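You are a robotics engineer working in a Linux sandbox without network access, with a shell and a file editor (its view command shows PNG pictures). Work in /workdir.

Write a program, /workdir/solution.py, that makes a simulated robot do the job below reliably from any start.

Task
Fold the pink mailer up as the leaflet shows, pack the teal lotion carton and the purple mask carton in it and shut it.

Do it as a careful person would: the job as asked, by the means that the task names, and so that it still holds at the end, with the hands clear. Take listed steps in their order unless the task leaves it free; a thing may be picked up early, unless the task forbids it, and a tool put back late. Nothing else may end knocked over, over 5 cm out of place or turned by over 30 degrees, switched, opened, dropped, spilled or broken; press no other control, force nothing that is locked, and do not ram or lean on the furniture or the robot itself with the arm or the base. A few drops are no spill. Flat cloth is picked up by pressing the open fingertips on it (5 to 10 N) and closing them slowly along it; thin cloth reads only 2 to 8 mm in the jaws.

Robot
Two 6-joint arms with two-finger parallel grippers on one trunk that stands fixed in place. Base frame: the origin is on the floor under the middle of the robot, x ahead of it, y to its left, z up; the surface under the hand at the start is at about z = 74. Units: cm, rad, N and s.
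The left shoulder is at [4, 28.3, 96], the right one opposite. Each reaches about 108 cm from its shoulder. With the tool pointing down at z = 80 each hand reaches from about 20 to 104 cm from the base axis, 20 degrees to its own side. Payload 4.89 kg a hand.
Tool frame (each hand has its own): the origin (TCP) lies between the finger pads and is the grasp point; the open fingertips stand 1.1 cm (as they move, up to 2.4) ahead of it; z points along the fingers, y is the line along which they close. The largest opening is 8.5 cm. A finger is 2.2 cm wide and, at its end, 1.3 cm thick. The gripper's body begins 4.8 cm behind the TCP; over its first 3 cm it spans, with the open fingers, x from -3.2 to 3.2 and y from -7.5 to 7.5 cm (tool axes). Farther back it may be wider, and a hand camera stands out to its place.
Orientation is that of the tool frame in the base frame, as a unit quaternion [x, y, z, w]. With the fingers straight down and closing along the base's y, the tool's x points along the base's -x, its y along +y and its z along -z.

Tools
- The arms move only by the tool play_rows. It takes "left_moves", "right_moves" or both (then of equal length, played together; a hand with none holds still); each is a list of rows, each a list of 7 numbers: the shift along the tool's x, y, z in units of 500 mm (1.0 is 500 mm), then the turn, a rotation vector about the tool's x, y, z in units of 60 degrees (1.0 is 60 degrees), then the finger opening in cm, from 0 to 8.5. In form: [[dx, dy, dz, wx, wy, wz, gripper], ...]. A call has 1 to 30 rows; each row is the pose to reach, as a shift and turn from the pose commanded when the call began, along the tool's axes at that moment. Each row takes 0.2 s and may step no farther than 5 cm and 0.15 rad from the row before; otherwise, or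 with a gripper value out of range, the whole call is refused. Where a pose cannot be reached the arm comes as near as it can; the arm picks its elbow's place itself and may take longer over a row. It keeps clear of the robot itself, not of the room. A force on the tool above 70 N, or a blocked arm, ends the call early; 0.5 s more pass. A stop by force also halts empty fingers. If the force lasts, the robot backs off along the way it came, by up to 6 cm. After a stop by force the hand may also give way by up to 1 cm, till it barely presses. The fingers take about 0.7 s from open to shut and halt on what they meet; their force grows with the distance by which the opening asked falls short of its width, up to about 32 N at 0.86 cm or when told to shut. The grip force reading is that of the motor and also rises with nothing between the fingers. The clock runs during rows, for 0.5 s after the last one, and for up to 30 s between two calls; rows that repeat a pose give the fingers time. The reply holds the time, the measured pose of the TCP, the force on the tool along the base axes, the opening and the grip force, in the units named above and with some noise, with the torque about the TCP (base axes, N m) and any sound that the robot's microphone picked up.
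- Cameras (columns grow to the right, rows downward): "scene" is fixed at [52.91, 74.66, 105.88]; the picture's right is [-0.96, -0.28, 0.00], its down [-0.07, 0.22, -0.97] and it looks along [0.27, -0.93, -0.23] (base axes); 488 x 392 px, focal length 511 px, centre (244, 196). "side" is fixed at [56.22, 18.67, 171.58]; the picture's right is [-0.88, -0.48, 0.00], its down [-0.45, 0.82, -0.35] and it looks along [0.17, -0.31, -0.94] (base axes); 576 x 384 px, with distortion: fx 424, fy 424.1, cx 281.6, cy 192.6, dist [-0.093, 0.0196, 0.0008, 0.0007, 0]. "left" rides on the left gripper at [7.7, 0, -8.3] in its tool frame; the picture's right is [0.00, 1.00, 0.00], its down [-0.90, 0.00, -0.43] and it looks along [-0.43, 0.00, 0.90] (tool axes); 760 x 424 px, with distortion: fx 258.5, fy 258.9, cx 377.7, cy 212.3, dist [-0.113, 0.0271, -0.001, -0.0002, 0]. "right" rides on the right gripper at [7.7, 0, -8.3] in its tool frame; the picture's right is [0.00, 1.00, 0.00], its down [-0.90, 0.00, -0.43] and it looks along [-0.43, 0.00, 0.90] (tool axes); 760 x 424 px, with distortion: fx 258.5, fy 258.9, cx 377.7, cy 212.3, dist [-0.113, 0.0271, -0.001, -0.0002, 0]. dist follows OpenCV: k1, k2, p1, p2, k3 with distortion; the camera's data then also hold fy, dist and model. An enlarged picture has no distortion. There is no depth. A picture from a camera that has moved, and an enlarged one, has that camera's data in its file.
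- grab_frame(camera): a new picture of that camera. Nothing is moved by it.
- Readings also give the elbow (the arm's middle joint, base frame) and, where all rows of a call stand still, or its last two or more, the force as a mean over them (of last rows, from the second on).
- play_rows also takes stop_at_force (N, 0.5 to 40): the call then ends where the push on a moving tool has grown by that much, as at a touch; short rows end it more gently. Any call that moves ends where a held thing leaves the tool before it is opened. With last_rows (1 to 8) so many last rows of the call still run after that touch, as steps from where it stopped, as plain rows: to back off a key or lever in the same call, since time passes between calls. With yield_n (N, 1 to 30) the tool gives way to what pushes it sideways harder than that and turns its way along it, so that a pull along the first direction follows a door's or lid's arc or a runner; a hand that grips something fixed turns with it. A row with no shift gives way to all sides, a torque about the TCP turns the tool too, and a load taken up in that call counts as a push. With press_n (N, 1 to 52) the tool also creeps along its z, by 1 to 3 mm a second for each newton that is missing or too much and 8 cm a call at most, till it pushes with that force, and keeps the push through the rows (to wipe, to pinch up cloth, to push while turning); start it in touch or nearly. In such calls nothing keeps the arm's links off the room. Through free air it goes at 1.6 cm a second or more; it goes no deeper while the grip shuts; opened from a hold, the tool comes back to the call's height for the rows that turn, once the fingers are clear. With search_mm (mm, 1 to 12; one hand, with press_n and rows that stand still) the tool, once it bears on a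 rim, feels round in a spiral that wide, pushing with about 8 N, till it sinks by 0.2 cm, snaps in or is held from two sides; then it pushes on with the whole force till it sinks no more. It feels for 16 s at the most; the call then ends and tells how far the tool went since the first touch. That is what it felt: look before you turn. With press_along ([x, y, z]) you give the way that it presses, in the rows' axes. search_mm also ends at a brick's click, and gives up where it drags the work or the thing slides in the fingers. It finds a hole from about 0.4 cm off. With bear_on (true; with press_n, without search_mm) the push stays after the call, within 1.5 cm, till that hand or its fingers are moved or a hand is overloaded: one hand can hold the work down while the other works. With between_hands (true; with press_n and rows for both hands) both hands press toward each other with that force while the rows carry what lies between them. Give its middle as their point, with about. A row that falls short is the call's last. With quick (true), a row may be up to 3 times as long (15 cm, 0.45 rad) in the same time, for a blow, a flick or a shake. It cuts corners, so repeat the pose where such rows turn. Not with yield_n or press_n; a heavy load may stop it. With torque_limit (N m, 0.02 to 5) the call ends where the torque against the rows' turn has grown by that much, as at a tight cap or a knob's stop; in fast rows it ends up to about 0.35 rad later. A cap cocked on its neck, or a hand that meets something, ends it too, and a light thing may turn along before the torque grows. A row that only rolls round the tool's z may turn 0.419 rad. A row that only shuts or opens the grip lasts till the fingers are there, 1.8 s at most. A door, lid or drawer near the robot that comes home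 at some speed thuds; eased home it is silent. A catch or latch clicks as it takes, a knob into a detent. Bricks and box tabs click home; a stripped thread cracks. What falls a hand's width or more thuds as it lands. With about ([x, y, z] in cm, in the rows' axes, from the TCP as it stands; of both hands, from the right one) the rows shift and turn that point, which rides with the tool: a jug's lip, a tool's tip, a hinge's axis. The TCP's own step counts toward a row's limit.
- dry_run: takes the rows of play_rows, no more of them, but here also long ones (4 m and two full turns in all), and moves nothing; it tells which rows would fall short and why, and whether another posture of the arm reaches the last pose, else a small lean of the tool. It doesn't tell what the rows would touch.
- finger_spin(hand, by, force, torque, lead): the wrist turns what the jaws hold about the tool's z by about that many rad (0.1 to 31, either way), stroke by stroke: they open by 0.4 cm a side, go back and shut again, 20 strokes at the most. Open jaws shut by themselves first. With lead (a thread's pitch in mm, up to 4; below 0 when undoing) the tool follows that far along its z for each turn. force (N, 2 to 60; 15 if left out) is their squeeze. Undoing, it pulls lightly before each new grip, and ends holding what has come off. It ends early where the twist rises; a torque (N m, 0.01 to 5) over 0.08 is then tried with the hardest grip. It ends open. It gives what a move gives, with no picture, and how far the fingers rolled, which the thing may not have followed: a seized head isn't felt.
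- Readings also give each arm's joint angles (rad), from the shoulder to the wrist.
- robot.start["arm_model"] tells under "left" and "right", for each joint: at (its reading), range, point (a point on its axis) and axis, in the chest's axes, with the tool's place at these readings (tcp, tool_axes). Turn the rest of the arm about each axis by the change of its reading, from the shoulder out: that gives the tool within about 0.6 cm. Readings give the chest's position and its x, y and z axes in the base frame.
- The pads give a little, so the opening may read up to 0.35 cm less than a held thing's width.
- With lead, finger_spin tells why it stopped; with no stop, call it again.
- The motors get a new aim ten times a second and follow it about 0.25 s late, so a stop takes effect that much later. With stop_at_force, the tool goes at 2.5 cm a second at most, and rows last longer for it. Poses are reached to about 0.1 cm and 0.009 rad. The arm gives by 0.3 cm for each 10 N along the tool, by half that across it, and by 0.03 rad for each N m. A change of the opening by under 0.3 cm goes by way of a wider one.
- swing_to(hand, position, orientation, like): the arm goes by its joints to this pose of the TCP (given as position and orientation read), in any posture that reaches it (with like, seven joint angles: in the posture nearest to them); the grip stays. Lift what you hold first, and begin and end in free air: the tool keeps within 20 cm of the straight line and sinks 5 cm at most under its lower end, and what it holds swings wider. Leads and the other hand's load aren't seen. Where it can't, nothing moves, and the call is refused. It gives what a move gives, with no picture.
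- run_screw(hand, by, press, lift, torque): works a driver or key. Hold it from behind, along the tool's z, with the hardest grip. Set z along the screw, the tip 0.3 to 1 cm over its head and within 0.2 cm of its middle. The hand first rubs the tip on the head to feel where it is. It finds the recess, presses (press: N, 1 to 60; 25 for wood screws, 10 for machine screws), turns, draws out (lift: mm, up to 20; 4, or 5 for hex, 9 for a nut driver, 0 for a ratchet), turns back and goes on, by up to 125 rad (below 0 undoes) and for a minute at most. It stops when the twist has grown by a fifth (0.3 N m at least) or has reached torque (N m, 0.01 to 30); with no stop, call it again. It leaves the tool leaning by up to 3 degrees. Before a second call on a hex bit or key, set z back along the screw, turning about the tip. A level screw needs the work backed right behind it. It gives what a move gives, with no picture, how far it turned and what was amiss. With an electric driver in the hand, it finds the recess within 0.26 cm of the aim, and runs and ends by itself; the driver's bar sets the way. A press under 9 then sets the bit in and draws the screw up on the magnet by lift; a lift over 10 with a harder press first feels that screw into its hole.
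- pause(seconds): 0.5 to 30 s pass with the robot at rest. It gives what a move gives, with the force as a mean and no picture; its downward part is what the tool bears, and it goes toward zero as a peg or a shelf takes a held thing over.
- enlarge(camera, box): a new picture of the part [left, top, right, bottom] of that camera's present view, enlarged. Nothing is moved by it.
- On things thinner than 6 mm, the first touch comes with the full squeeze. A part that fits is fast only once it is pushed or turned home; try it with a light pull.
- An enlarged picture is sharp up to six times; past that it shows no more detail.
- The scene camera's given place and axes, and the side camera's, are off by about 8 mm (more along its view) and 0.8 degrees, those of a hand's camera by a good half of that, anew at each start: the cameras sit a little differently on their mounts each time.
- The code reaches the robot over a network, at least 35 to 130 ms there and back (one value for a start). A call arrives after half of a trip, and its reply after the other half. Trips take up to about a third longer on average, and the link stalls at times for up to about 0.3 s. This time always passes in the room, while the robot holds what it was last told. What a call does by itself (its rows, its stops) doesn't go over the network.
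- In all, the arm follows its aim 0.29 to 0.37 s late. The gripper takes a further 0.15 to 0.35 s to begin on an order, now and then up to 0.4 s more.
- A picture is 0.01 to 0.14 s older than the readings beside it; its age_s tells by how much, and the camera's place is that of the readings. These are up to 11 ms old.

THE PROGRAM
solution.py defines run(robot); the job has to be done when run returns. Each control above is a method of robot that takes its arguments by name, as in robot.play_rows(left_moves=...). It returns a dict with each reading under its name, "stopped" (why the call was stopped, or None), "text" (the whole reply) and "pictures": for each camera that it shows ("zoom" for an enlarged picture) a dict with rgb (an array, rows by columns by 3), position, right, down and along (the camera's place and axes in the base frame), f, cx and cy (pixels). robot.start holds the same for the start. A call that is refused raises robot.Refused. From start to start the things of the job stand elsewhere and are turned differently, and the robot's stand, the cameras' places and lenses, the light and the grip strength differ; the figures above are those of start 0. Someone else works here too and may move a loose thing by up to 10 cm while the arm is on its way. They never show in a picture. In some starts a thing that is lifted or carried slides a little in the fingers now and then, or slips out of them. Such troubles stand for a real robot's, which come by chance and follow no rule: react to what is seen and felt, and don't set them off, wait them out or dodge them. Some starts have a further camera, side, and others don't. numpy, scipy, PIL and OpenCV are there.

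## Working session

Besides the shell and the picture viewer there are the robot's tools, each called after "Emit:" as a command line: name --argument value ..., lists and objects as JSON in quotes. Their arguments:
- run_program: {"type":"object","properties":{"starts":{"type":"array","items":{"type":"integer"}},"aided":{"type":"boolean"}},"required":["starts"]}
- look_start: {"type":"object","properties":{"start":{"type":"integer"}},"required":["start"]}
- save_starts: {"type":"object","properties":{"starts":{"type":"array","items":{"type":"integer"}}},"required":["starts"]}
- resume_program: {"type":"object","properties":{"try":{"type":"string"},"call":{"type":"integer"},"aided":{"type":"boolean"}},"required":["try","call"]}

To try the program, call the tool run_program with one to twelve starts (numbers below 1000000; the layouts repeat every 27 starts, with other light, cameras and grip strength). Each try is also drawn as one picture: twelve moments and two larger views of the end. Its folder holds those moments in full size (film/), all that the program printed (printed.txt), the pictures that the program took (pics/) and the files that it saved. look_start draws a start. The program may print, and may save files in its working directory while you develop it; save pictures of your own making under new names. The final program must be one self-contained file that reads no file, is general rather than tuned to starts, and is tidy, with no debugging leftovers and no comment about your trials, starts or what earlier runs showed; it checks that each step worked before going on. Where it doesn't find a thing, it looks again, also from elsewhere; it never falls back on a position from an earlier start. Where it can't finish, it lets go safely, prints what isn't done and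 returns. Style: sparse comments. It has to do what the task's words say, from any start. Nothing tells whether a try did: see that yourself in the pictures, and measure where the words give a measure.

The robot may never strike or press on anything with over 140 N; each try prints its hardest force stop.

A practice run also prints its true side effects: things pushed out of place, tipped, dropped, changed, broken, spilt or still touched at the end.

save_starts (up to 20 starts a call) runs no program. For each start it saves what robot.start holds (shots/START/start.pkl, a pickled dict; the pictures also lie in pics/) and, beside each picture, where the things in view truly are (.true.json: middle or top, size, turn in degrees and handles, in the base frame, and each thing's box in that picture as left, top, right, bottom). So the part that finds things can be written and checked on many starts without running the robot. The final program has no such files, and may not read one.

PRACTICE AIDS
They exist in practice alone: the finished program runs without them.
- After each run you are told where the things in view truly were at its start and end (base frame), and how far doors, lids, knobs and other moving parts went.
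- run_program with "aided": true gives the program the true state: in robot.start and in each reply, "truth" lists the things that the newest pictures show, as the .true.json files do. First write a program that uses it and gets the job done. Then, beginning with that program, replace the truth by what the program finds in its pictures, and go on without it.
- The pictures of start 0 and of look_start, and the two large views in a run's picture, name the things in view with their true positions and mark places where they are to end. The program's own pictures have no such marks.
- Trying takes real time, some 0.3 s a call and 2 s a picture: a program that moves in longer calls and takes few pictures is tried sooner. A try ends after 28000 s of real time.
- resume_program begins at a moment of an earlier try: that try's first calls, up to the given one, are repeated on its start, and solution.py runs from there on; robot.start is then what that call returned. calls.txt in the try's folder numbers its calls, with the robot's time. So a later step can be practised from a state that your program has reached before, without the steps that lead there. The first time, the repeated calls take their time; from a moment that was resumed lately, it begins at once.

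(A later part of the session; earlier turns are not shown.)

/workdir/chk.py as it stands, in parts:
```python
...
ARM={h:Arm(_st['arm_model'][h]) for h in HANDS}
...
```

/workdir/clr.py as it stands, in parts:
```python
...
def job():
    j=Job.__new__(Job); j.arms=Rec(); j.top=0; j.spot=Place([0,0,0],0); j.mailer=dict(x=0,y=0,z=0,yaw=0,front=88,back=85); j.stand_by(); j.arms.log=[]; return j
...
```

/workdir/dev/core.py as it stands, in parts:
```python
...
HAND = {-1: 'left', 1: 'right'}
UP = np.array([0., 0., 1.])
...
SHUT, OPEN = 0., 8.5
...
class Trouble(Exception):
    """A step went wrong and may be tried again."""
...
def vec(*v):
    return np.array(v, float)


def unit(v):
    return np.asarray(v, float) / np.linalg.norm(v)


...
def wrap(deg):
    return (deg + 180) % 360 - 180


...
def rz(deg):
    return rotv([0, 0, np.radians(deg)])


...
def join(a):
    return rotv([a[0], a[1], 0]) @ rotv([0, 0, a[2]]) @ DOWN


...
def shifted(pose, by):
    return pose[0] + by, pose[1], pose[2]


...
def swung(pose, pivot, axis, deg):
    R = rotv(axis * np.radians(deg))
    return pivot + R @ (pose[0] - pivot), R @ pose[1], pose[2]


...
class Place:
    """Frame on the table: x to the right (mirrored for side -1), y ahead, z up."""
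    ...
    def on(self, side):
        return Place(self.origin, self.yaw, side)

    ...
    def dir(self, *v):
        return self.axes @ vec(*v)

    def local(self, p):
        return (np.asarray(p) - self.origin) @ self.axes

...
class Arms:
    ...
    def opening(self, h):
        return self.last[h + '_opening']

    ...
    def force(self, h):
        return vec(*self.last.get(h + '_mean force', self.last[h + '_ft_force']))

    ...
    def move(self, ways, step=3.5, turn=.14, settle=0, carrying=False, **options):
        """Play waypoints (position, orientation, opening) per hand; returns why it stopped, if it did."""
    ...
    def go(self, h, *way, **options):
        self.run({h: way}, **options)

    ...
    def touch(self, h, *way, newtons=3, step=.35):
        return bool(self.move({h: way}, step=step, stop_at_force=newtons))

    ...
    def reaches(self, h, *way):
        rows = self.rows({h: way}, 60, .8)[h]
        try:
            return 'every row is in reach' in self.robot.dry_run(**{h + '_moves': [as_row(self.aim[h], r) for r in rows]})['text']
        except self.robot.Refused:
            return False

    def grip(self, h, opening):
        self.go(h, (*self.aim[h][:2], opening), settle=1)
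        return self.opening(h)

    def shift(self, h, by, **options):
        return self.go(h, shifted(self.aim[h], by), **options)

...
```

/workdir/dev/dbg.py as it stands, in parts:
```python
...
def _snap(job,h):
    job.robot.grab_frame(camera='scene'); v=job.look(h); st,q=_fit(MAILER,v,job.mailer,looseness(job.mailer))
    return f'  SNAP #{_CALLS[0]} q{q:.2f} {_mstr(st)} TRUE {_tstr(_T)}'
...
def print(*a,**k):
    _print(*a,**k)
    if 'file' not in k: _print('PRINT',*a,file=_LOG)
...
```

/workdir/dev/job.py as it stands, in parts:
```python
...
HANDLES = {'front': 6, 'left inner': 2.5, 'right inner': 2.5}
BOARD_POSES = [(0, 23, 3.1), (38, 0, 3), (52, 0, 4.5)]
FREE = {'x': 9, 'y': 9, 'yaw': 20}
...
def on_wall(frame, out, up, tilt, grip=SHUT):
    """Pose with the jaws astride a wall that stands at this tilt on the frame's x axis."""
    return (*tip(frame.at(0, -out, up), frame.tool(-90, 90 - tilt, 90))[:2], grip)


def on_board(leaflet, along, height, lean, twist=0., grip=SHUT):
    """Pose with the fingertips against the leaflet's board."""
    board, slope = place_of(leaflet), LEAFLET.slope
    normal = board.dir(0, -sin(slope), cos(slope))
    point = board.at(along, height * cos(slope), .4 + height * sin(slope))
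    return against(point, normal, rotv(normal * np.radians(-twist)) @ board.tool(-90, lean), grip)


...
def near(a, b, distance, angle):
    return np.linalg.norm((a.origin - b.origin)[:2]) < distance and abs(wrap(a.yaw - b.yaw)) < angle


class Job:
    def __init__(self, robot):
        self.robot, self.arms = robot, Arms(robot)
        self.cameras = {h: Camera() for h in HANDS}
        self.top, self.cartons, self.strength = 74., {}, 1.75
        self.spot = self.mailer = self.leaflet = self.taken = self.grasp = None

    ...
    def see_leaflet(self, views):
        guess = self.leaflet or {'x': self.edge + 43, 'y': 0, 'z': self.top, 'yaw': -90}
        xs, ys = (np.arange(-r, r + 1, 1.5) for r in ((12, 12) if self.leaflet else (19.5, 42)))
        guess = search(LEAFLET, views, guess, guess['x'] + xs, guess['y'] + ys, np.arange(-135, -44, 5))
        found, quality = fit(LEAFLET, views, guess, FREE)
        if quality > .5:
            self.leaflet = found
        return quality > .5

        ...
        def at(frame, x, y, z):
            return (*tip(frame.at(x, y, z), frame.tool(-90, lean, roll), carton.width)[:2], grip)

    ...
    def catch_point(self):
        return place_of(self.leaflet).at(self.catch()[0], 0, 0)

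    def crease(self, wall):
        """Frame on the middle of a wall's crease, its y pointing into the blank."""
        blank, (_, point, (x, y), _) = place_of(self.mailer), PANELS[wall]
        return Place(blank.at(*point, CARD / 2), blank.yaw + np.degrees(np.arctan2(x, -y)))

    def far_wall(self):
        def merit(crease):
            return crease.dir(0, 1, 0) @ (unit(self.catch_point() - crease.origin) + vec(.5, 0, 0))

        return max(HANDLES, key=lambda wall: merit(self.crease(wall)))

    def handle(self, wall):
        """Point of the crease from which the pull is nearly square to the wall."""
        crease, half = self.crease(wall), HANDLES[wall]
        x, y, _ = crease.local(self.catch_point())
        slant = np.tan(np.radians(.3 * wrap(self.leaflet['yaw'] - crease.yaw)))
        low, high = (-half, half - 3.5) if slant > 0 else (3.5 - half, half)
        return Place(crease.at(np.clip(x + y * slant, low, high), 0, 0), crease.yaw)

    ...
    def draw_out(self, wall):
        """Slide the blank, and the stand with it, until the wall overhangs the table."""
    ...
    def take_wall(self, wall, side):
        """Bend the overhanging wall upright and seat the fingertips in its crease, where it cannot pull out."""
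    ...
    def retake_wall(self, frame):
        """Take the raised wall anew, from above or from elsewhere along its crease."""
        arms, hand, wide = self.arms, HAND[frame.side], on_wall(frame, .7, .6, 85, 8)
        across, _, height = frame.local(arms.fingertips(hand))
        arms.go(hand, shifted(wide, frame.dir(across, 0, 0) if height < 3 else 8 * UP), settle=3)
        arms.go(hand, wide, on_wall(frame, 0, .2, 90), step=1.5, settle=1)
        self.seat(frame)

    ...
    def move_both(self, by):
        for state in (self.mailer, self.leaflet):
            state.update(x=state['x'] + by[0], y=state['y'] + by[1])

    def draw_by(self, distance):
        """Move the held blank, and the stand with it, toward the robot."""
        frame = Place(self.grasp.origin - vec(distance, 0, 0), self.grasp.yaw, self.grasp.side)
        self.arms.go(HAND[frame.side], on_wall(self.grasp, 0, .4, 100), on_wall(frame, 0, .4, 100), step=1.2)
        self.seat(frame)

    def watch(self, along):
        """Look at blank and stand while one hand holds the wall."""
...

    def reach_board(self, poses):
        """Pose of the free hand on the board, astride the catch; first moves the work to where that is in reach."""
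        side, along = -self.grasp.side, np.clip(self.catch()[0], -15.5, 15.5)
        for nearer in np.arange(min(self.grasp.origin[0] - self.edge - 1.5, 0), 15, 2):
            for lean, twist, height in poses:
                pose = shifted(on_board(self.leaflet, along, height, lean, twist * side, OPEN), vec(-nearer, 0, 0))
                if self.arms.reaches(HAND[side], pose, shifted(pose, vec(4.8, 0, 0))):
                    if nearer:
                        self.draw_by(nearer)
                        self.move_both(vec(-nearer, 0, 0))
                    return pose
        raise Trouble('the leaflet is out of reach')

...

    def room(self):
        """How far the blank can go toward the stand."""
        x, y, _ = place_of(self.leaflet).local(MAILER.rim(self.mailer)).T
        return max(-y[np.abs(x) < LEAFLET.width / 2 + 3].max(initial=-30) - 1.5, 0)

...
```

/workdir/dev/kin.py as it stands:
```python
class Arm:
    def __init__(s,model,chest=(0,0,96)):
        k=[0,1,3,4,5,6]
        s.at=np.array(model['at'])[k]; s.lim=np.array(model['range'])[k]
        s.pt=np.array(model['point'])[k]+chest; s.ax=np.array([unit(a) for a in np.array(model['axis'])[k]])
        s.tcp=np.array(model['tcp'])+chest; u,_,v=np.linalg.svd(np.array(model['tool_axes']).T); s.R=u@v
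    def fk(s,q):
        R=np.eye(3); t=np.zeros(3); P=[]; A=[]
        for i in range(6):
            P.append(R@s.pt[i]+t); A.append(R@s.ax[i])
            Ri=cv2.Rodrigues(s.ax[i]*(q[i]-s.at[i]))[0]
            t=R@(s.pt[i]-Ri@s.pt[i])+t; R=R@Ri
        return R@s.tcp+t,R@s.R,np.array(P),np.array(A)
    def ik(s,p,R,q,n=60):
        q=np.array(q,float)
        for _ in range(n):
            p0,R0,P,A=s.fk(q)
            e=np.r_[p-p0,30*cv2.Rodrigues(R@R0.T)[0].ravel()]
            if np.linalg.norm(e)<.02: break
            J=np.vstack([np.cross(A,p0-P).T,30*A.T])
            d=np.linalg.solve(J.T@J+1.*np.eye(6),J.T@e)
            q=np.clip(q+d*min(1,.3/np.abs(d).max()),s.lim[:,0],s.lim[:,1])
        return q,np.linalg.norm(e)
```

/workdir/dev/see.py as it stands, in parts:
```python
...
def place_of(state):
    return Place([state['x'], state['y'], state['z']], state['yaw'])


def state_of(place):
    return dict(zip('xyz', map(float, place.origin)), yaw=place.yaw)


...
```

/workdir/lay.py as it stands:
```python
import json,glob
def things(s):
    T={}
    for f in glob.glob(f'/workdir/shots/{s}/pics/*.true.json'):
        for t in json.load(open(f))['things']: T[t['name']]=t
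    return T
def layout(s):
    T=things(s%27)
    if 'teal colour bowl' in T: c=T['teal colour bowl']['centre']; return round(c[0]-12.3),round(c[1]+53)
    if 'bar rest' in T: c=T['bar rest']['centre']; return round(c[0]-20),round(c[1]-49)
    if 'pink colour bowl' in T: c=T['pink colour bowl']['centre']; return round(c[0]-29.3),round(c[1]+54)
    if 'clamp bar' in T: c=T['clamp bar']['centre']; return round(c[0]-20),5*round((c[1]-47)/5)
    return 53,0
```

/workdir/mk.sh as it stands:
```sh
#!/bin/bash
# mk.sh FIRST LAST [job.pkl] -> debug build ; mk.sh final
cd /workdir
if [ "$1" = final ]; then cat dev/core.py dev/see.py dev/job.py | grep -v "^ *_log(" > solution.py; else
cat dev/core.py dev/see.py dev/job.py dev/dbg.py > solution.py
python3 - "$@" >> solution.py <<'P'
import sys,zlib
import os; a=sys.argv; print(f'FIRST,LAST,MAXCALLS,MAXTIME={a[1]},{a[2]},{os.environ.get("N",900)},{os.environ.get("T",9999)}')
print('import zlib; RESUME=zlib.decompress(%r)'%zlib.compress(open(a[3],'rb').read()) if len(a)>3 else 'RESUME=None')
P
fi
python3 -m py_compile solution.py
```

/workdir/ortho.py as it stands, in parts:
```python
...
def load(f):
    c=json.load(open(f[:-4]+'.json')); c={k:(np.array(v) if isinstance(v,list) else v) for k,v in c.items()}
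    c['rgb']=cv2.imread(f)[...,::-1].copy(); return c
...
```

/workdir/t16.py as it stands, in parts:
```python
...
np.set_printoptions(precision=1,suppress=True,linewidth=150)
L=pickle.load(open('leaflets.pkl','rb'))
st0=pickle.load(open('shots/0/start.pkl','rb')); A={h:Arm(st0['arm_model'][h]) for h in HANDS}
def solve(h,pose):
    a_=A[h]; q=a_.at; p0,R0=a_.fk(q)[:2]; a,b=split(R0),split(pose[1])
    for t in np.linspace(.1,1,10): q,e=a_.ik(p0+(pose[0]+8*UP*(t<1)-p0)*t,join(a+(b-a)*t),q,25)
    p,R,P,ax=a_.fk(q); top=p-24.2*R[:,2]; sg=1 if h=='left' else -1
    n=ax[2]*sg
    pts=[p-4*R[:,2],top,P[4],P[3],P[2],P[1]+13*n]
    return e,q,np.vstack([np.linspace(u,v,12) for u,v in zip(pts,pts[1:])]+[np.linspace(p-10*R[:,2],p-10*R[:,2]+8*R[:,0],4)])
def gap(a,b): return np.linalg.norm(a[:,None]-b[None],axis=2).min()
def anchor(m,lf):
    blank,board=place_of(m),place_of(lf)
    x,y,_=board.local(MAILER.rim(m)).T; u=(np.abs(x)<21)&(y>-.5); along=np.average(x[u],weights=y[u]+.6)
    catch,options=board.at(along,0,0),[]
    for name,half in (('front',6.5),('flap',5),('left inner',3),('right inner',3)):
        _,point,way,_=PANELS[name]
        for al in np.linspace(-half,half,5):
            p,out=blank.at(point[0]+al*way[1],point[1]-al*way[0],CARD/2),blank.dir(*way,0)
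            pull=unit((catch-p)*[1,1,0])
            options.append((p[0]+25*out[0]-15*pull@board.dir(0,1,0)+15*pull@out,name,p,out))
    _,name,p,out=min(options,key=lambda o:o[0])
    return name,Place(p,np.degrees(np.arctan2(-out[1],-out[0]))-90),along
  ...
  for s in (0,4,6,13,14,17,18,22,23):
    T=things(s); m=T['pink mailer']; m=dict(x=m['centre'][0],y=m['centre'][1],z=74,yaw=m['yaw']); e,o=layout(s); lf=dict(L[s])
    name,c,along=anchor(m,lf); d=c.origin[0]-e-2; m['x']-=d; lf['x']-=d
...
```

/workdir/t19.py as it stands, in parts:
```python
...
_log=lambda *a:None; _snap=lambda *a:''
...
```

```bash
cd /workdir; cat > t21.py <<'E'
__name__='x'; exec(open('clr.py').read())
from lay import things,layout
import pickle; L=pickle.load(open('leaflets.pkl','rb'))
A=ARM; _s=open('t16.py').read(); exec(_s[_s.index('def solve'):_s.index('def anchor')])
P=[(0,0,1.2),(15,0,1.4),(15,10,2),(0,23,2.6),(28,0,1.5),(28,12,2.3),(40,0,1.6)]
print(P)
for s in (0,4,6,13,14,17,18,22,23):
    T=things(s); m=T['pink mailer']; j=job(); j.top=74; j.edge=layout(s)[0]
    j.mailer=dict(x=m['centre'][0],y=m['centre'][1],z=74,yaw=m['yaw']); j.leaflet=dict(L[s]); j.home=dict(L[s]); j.leaflet['z']=j.home['z']=74
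    if s==6: j.mailer.update(x=60.8,y=-3.3,yaw=-108); j.leaflet.update(x=83.6,y=0.1,yaw=-78.1)
    if s==13: j.mailer.update(x=60,y=2,yaw=-141); j.leaflet.update(x=79.4,y=3.9,yaw=-107.9)
    wall=j.far_wall(); along=j.catch()[0]
    j.move_both(vec(j.edge+2.5-j.handle(wall).origin[0],0,0)); h=j.handle(wall)
    catch=j.catch_point(); way=unit((catch-h.origin)*[1,1,0]); ahead=place_of(j.leaflet).dir(0,1,0)
    slant=np.degrees(np.arcsin(np.cross(ahead,way)[2]))
    rule=1 if .8 * place_of(j.leaflet).at(along, -14, 0)[1] > h.origin[1] else -1
    print(s,wall,h.origin[:2].round(),'catch',catch[:2].round(),'slant %.0f'%slant,'rule',HAND[rule])
    for side in HAND:
        level=on_wall(h.on(side),0,0,100); a=solve(HAND[side],shifted(level,-2*way))
        print('    ',HAND[side].ljust(5),end=' ')
        for lean,tw,ht in P:
            p=on_board(j.leaflet,np.clip(along,-15.5,15.5),ht,lean,-tw*side,OPEN)
            g=[]; e=0
            for sw in (0,slant-14,slant+14):
                b=solve(HAND[-side],swung(p,catch,UP,sw)); g.append(gap(a[2],b[2])); e=max(e,b[0])
            print(('/'.join('%.0f'%x for x in g)+('!%.0f'%e if e>.1 else '')).ljust(12),end=' ')
        print()
E
python3 t21.py
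```

```text
[(0, 0, 1.2), (15, 0, 1.4), (15, 10, 2), (0, 23, 2.6), (28, 0, 1.5), (28, 12, 2.3), (40, 0, 1.6)]
0 front [61. -9.] catch [87.  2.] slant 21 rule right
     left  13/13/13     10/10/10     10/10/12     15/16/18!9   7/7/7        6/6/9        5/5/6        
     right 19/19/19     15/14/13     17/17/14     22/21/20     13/12/9      16/15/10     12/11/6      
4 left inner [56.  5.] catch [88. -8.] slant -23 rule left
     left  25/25/25     20/19/20     22/19/22     28/25/28     18/15/17     20/15/19     17/12/15     
     right 14/14/14!28  12/15/13     15/18/15     20/20/20!30  11/14/12     13/15/13     9/12/11      
6 front [56. -1.] catch [84. -6.] slant -21 rule left
     left  18/18/18     13/12/13     16/12/15     22/19/22     11/8/10      14/9/13      11/6/9       
     right 17/17/17     11/12/11     11/14/12     17/21/18     8/10/8       8/12/8       6/8/5        
13 front [56.  6.] catch [ 74. -11.] slant -23 rule left
     left  17/16/16     15/12/14     16/13/15     18/16/17     12/8/11      14/9/13      10/5/8       
     right 10/10/10     6/6/6        5/8/6        10/16/12     3/3/2        2/5/2        1/2/1        
14 right inner [66. 23.] catch [98. 12.] slant -10 rule left
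     left  31/30/32!87  21/26/22!76  23/21/23!46  26/22/26!48  18/18/19!48  19/17/20!42  16/14/17!45  
     right 8/8/8!28     8/10/8       10/12/10     14/13/14!44  8/12/7       10/13/10     8/10/7       
17 front [60. 13.] catch [86. 14.] slant 15 rule right
     left  13/13/13!32  9/9/10!6     9/10/12      16/16/16!21  5/5/8        6/6/11       2/2/8        
     right 13/13/13     8/8/7        10/10/7      17/17/14     6/6/4        8/8/4        6/5/2        
18 left inner [55. -9.] catch [ 90. -17.] slant -15 rule left
     left  24/24/24     18/18/18     20/18/20     27/24/27     16/14/16     17/14/17     14/12/14     
     right 10/11/10!84  15/16/15!37  16/18/16!31  19/19/19!60  13/15/13!4   14/17/14!3   12/14/12!3   
22 front [56.  0.] catch [81.  6.] slant 21 rule right
     left  14/14/14     9/8/9        8/9/11       15/15/19     5/5/7        5/5/9        4/3/6        
     right 15/15/15     12/11/10     14/13/11     20/19/17     10/9/6       13/11/7      10/8/3       
23 front [55. 24.] catch [80.  9.] slant -33 rule left
     left  22/20/21     20/17/18     21/18/19     24/20/22     18/13/15     20/13/17     16/10/12     
     right 10/10/10     6/9/7        8/12/9       13/14/14     3/7/6        5/9/6        2/5/4        
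```

```bash
cd /workdir; cp dev/job.py dev/job_v62.py; python3 - <<'E'
s=open('dev/job.py').read()
a=s.index('    def reach_board(self, poses):'); b=s.index('    def room(self):')
new='''    def reach_board(self, turns):
        """Pose of the free hand on the board, astride the catch; first moves the work to where that is in reach."""
        side, along = -self.grasp.side, np.clip(self.catch()[0], -15.5, 15.5)
        for nearer in np.arange(min(self.grasp.origin[0] - self.edge - 2.5, 0), 15, 2):
            for lean, twist, height in BOARD_POSES[:2 if self.mailer.get('front') else None]:
                pose, by = on_board(self.leaflet, along, height, lean, twist * side, OPEN), vec(-nearer, 0, 0)
                if self.arms.reaches(HAND[side], *[shifted(swung(pose, self.catch_point(), UP, t), by + vec(1, 0, 0)) for t in turns]):
                    if abs(nearer) > .5:
                        self.draw_by(nearer)
                        self.move_both(by)
                    return shifted(pose, by)
        raise Trouble('the leaflet is out of reach')

    def strain(self):
        """Draw the held wall back while the free hand stops the board and twists it to and fro about the catch."""
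        arms, holder, hand = self.arms, HAND[self.grasp.side], HAND[-self.grasp.side]
        ahead, way = place_of(self.leaflet).dir(0, 1, 0), unit((self.catch_point() - self.grasp.origin) * [1, 1, 0])
        square = np.degrees(np.arcsin(np.cross(ahead, way)[2]))
        goals = [square - np.clip(square, -11, 11)] + [square + np.copysign(14, k * square) for k in (1, -1, 1, -1)] + [square]
        pose = self.reach_board((0, *goals[1:3]))
        catch, held, limit = self.catch_point(), shifted(arms.aim[holder], .3 * UP), min(self.catch()[1] + 5, 9)
        arms.go(hand, shifted(pose, 4 * UP - 3 * ahead), shifted(pose, -1.5 * ahead))
        arms.touch(hand, shifted(pose, 1.5 * ahead), step=.5)
        stop, turn, drawn, step, phase, pulls = arms.aim[hand], 0, 0, 1.6, 0, []
        while phase < len(goals) and len(pulls) < 26:
            turn, drawn = turn + np.clip(goals[phase] - turn, -9.5, 9.5), drawn + step
            stopped = arms.move({holder: [shifted(held, -drawn * way)], hand: [swung(stop, catch, UP, turn)]}, step=.7, turn=.1, settle=2)
            pulls.append(arms.force(holder) @ way)
            _log(f"  PULL {turn:.0f} {turn:.0f}:{drawn - pulls[-1] / 16:.1f} P{pulls[-1]:.0f},{arms.force(hand) @ way:.0f},{arms.force(hand) @ np.cross(UP, way):.0f},{arms.force(hand)[2]:.0f} g{arms.opening(holder):.2f} M{arms.last[hand + '_moment'][2]:.1f} A{arms.force(holder)[2]:.0f}", stopped or '')
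            if stopped or arms.opening(holder) > .7:
                self.strength = np.clip(pulls[-1], self.strength - 8, self.strength - 2).clip(34)
            if stopped or not .1 < arms.opening(holder) < 1.3 or drawn > limit or len(pulls) > 2 and max(pulls[-2:]) < 5:
                break
            wanted = min(self.strength, 44 + 5 * phase)
            step = np.clip((wanted - pulls[-1]) / 16, -.6, 1.1)
            if abs(goals[phase] - turn) < .1 and (phase or pulls[-1] > wanted - 6 or len(pulls) > 6):
                phase += 1
        _log(_snap(self, holder))
        by, ahead = (max(arms.force(holder) @ way, 0) / 16 * way + arms.aim[holder][0] - held[0]) * [1, 1, 0], rz(turn) @ ahead
        arms.go(holder, shifted(held, by), step=1)
        arms.go(hand, shifted(arms.aim[hand], -2 * ahead), shifted(arms.aim[hand], 6 * UP - 4 * ahead), step=2)
        self.grasp = Place(self.grasp.origin + by, self.grasp.yaw, self.grasp.side)
        self.mailer.update(state_of(Place(place_of(self.mailer).origin + by, self.mailer['yaw'])))
        self.leaflet.update(state_of(Place(catch + rz(turn) @ (place_of(self.leaflet).origin - catch), self.leaflet['yaw'] + turn)))

    def pull_free(self):
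        """One hand holds the blank by the wall opposite the catch while the other works the stand off it."""
        arms, wall = self.arms, next((wall for wall in HANDLES if self.mailer.get(wall)), self.far_wall())
        raised = self.mailer.get(wall, 0) > 35
        if not raised:
            self.draw_out(wall)
        if not self.catch():
            return
        along, depths = self.catch()[0], []
        side = 1 if .8 * place_of(self.leaflet).at(along, -14, 0)[1] > self.handle(wall).origin[1] else -1
        if raised:
            self.retake_wall(self.handle(wall).on(side))
            self.mailer[wall] = 100
        else:
            self.take_wall(wall, side)
        while True:
            self.watch(along)
            _log('  NOTE held', HAND[side], 't', round(arms.last['time']), self.grasp.origin[:2].round(), self.crease(wall).local(self.grasp.origin)[:2].round(1), 'skew', round(wrap(self.leaflet['yaw'] - self.crease(wall).yaw)), self.catch() and self.crease(wall).local(self.catch_point())[:2].round(1), 'str', round(self.strength))
            if not self.catch() or len(depths) > 4 and self.catch()[1] > depths[-4] - .4:
                break
            along, depth = self.catch()
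            depths.append(depth)
            if not near(self.handle(wall), self.grasp, 2, 7) or not .15 < arms.opening(HAND[side]) < .6:
                self.retake_wall(self.handle(wall).on(side))
                _log('  NOTE regrip')
            self.strain()
        if self.grasp.origin[0] < self.edge + 1:
            self.draw_by(-min(self.edge + 2.5 - self.grasp.origin[0], 30 if self.catch() else self.room()))
        arms.grip(HAND[side], 8)
        arms.shift(HAND[side], 12 * UP)

'''
s=s[:a]+new+s[b:]
s=s.replace("BOARD_POSES = [(0, 23, 3.1), (38, 0, 3), (52, 0, 4.5)]","BOARD_POSES = [(0, 0, 1), (0, 23, 2.6), (22, 0, 1.4), (40, 0, 1.6)]")
s=s.replace("74., {}, 1.75","74., {}, 56")
s=s.replace("guess['y'] + ys, np.arange(-135, -44, 5))","guess['y'] + ys, guess['yaw'] + np.arange(-45, 46, 5))")
open('dev/job.py','w').write(s)
E
cat t19.py; N=420 T=430 ./mk.sh 0 1; python3 t19.py 2>&1 | tail -20
```

```text
__name__='x'; exec(open('mock.py').read())
L=pickle.load(open('leaflets.pkl','rb'))
_log=lambda *a:None; _snap=lambda *a:''
class M(Mock):
    def play_rows(s,**k):
        r=super().play_rows(**k); r['time']=s.t; return r
for s in (0,14,18):
    T=things(s); m=T['pink mailer']; r=M(s); j=Job(r); j.edge=layout(s)[0]
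    j.mailer=dict(x=m['centre'][0],y=m['centre'][1],z=74,yaw=m['yaw']); j.leaflet=dict(L[s],z=74); j.home=dict(j.leaflet)
    j.spot=Place([j.edge+7.6,0,74],-90); j.reversed=Place([72.5,0,74],90); j.clutter=Plan.x<0
    j.cartons={c:dict(x=T[c.name]['centre'][0],y=T[c.name]['centre'][1],z=74,yaw=T[c.name]['yaw']) for c in (TEAL,PURPLE)}
    Job.see_mailer=lambda j,v,o=({},),radius=0,good=0: j.mailer.update(o[-1] if j.mailer.get('_f') else o[0]) or True
    Job.see_carton=lambda *a: True; Job.look=lambda j,*h:[None]; Job.see_leaflet=lambda *a:True
    fl=Job.flatten
    j.flatten=lambda w:(fl(j,w),j.mailer.update(_f=1))
    j.free_blank(); print(s,r.t,j.mailer,j.leaflet)
0 40.0 {'x': 58.937341350931575, 'y': -6.1, 'z': 74.0, 'yaw': np.float64(-59.0)} {'x': np.float64(97.4022500794363), 'y': -0.30805117944395133, 'z': 74, 'yaw': -88.92422132796655}
Traceback (most recent call last):
  File "/workdir/t19.py", line 16, in <module>
    j.free_blank(); print(s,r.t,j.mailer,j.leaflet)
    ~~~~~~~~~~~~^^
  File "<string>", line 587, in free_blank
  File "<string>", line 205, in persist
x.Defeat: could not flatten the blank
```

```bash
cd /workdir; N=300 T=300 ./mk.sh 0 1
```

```text
(no output)
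```

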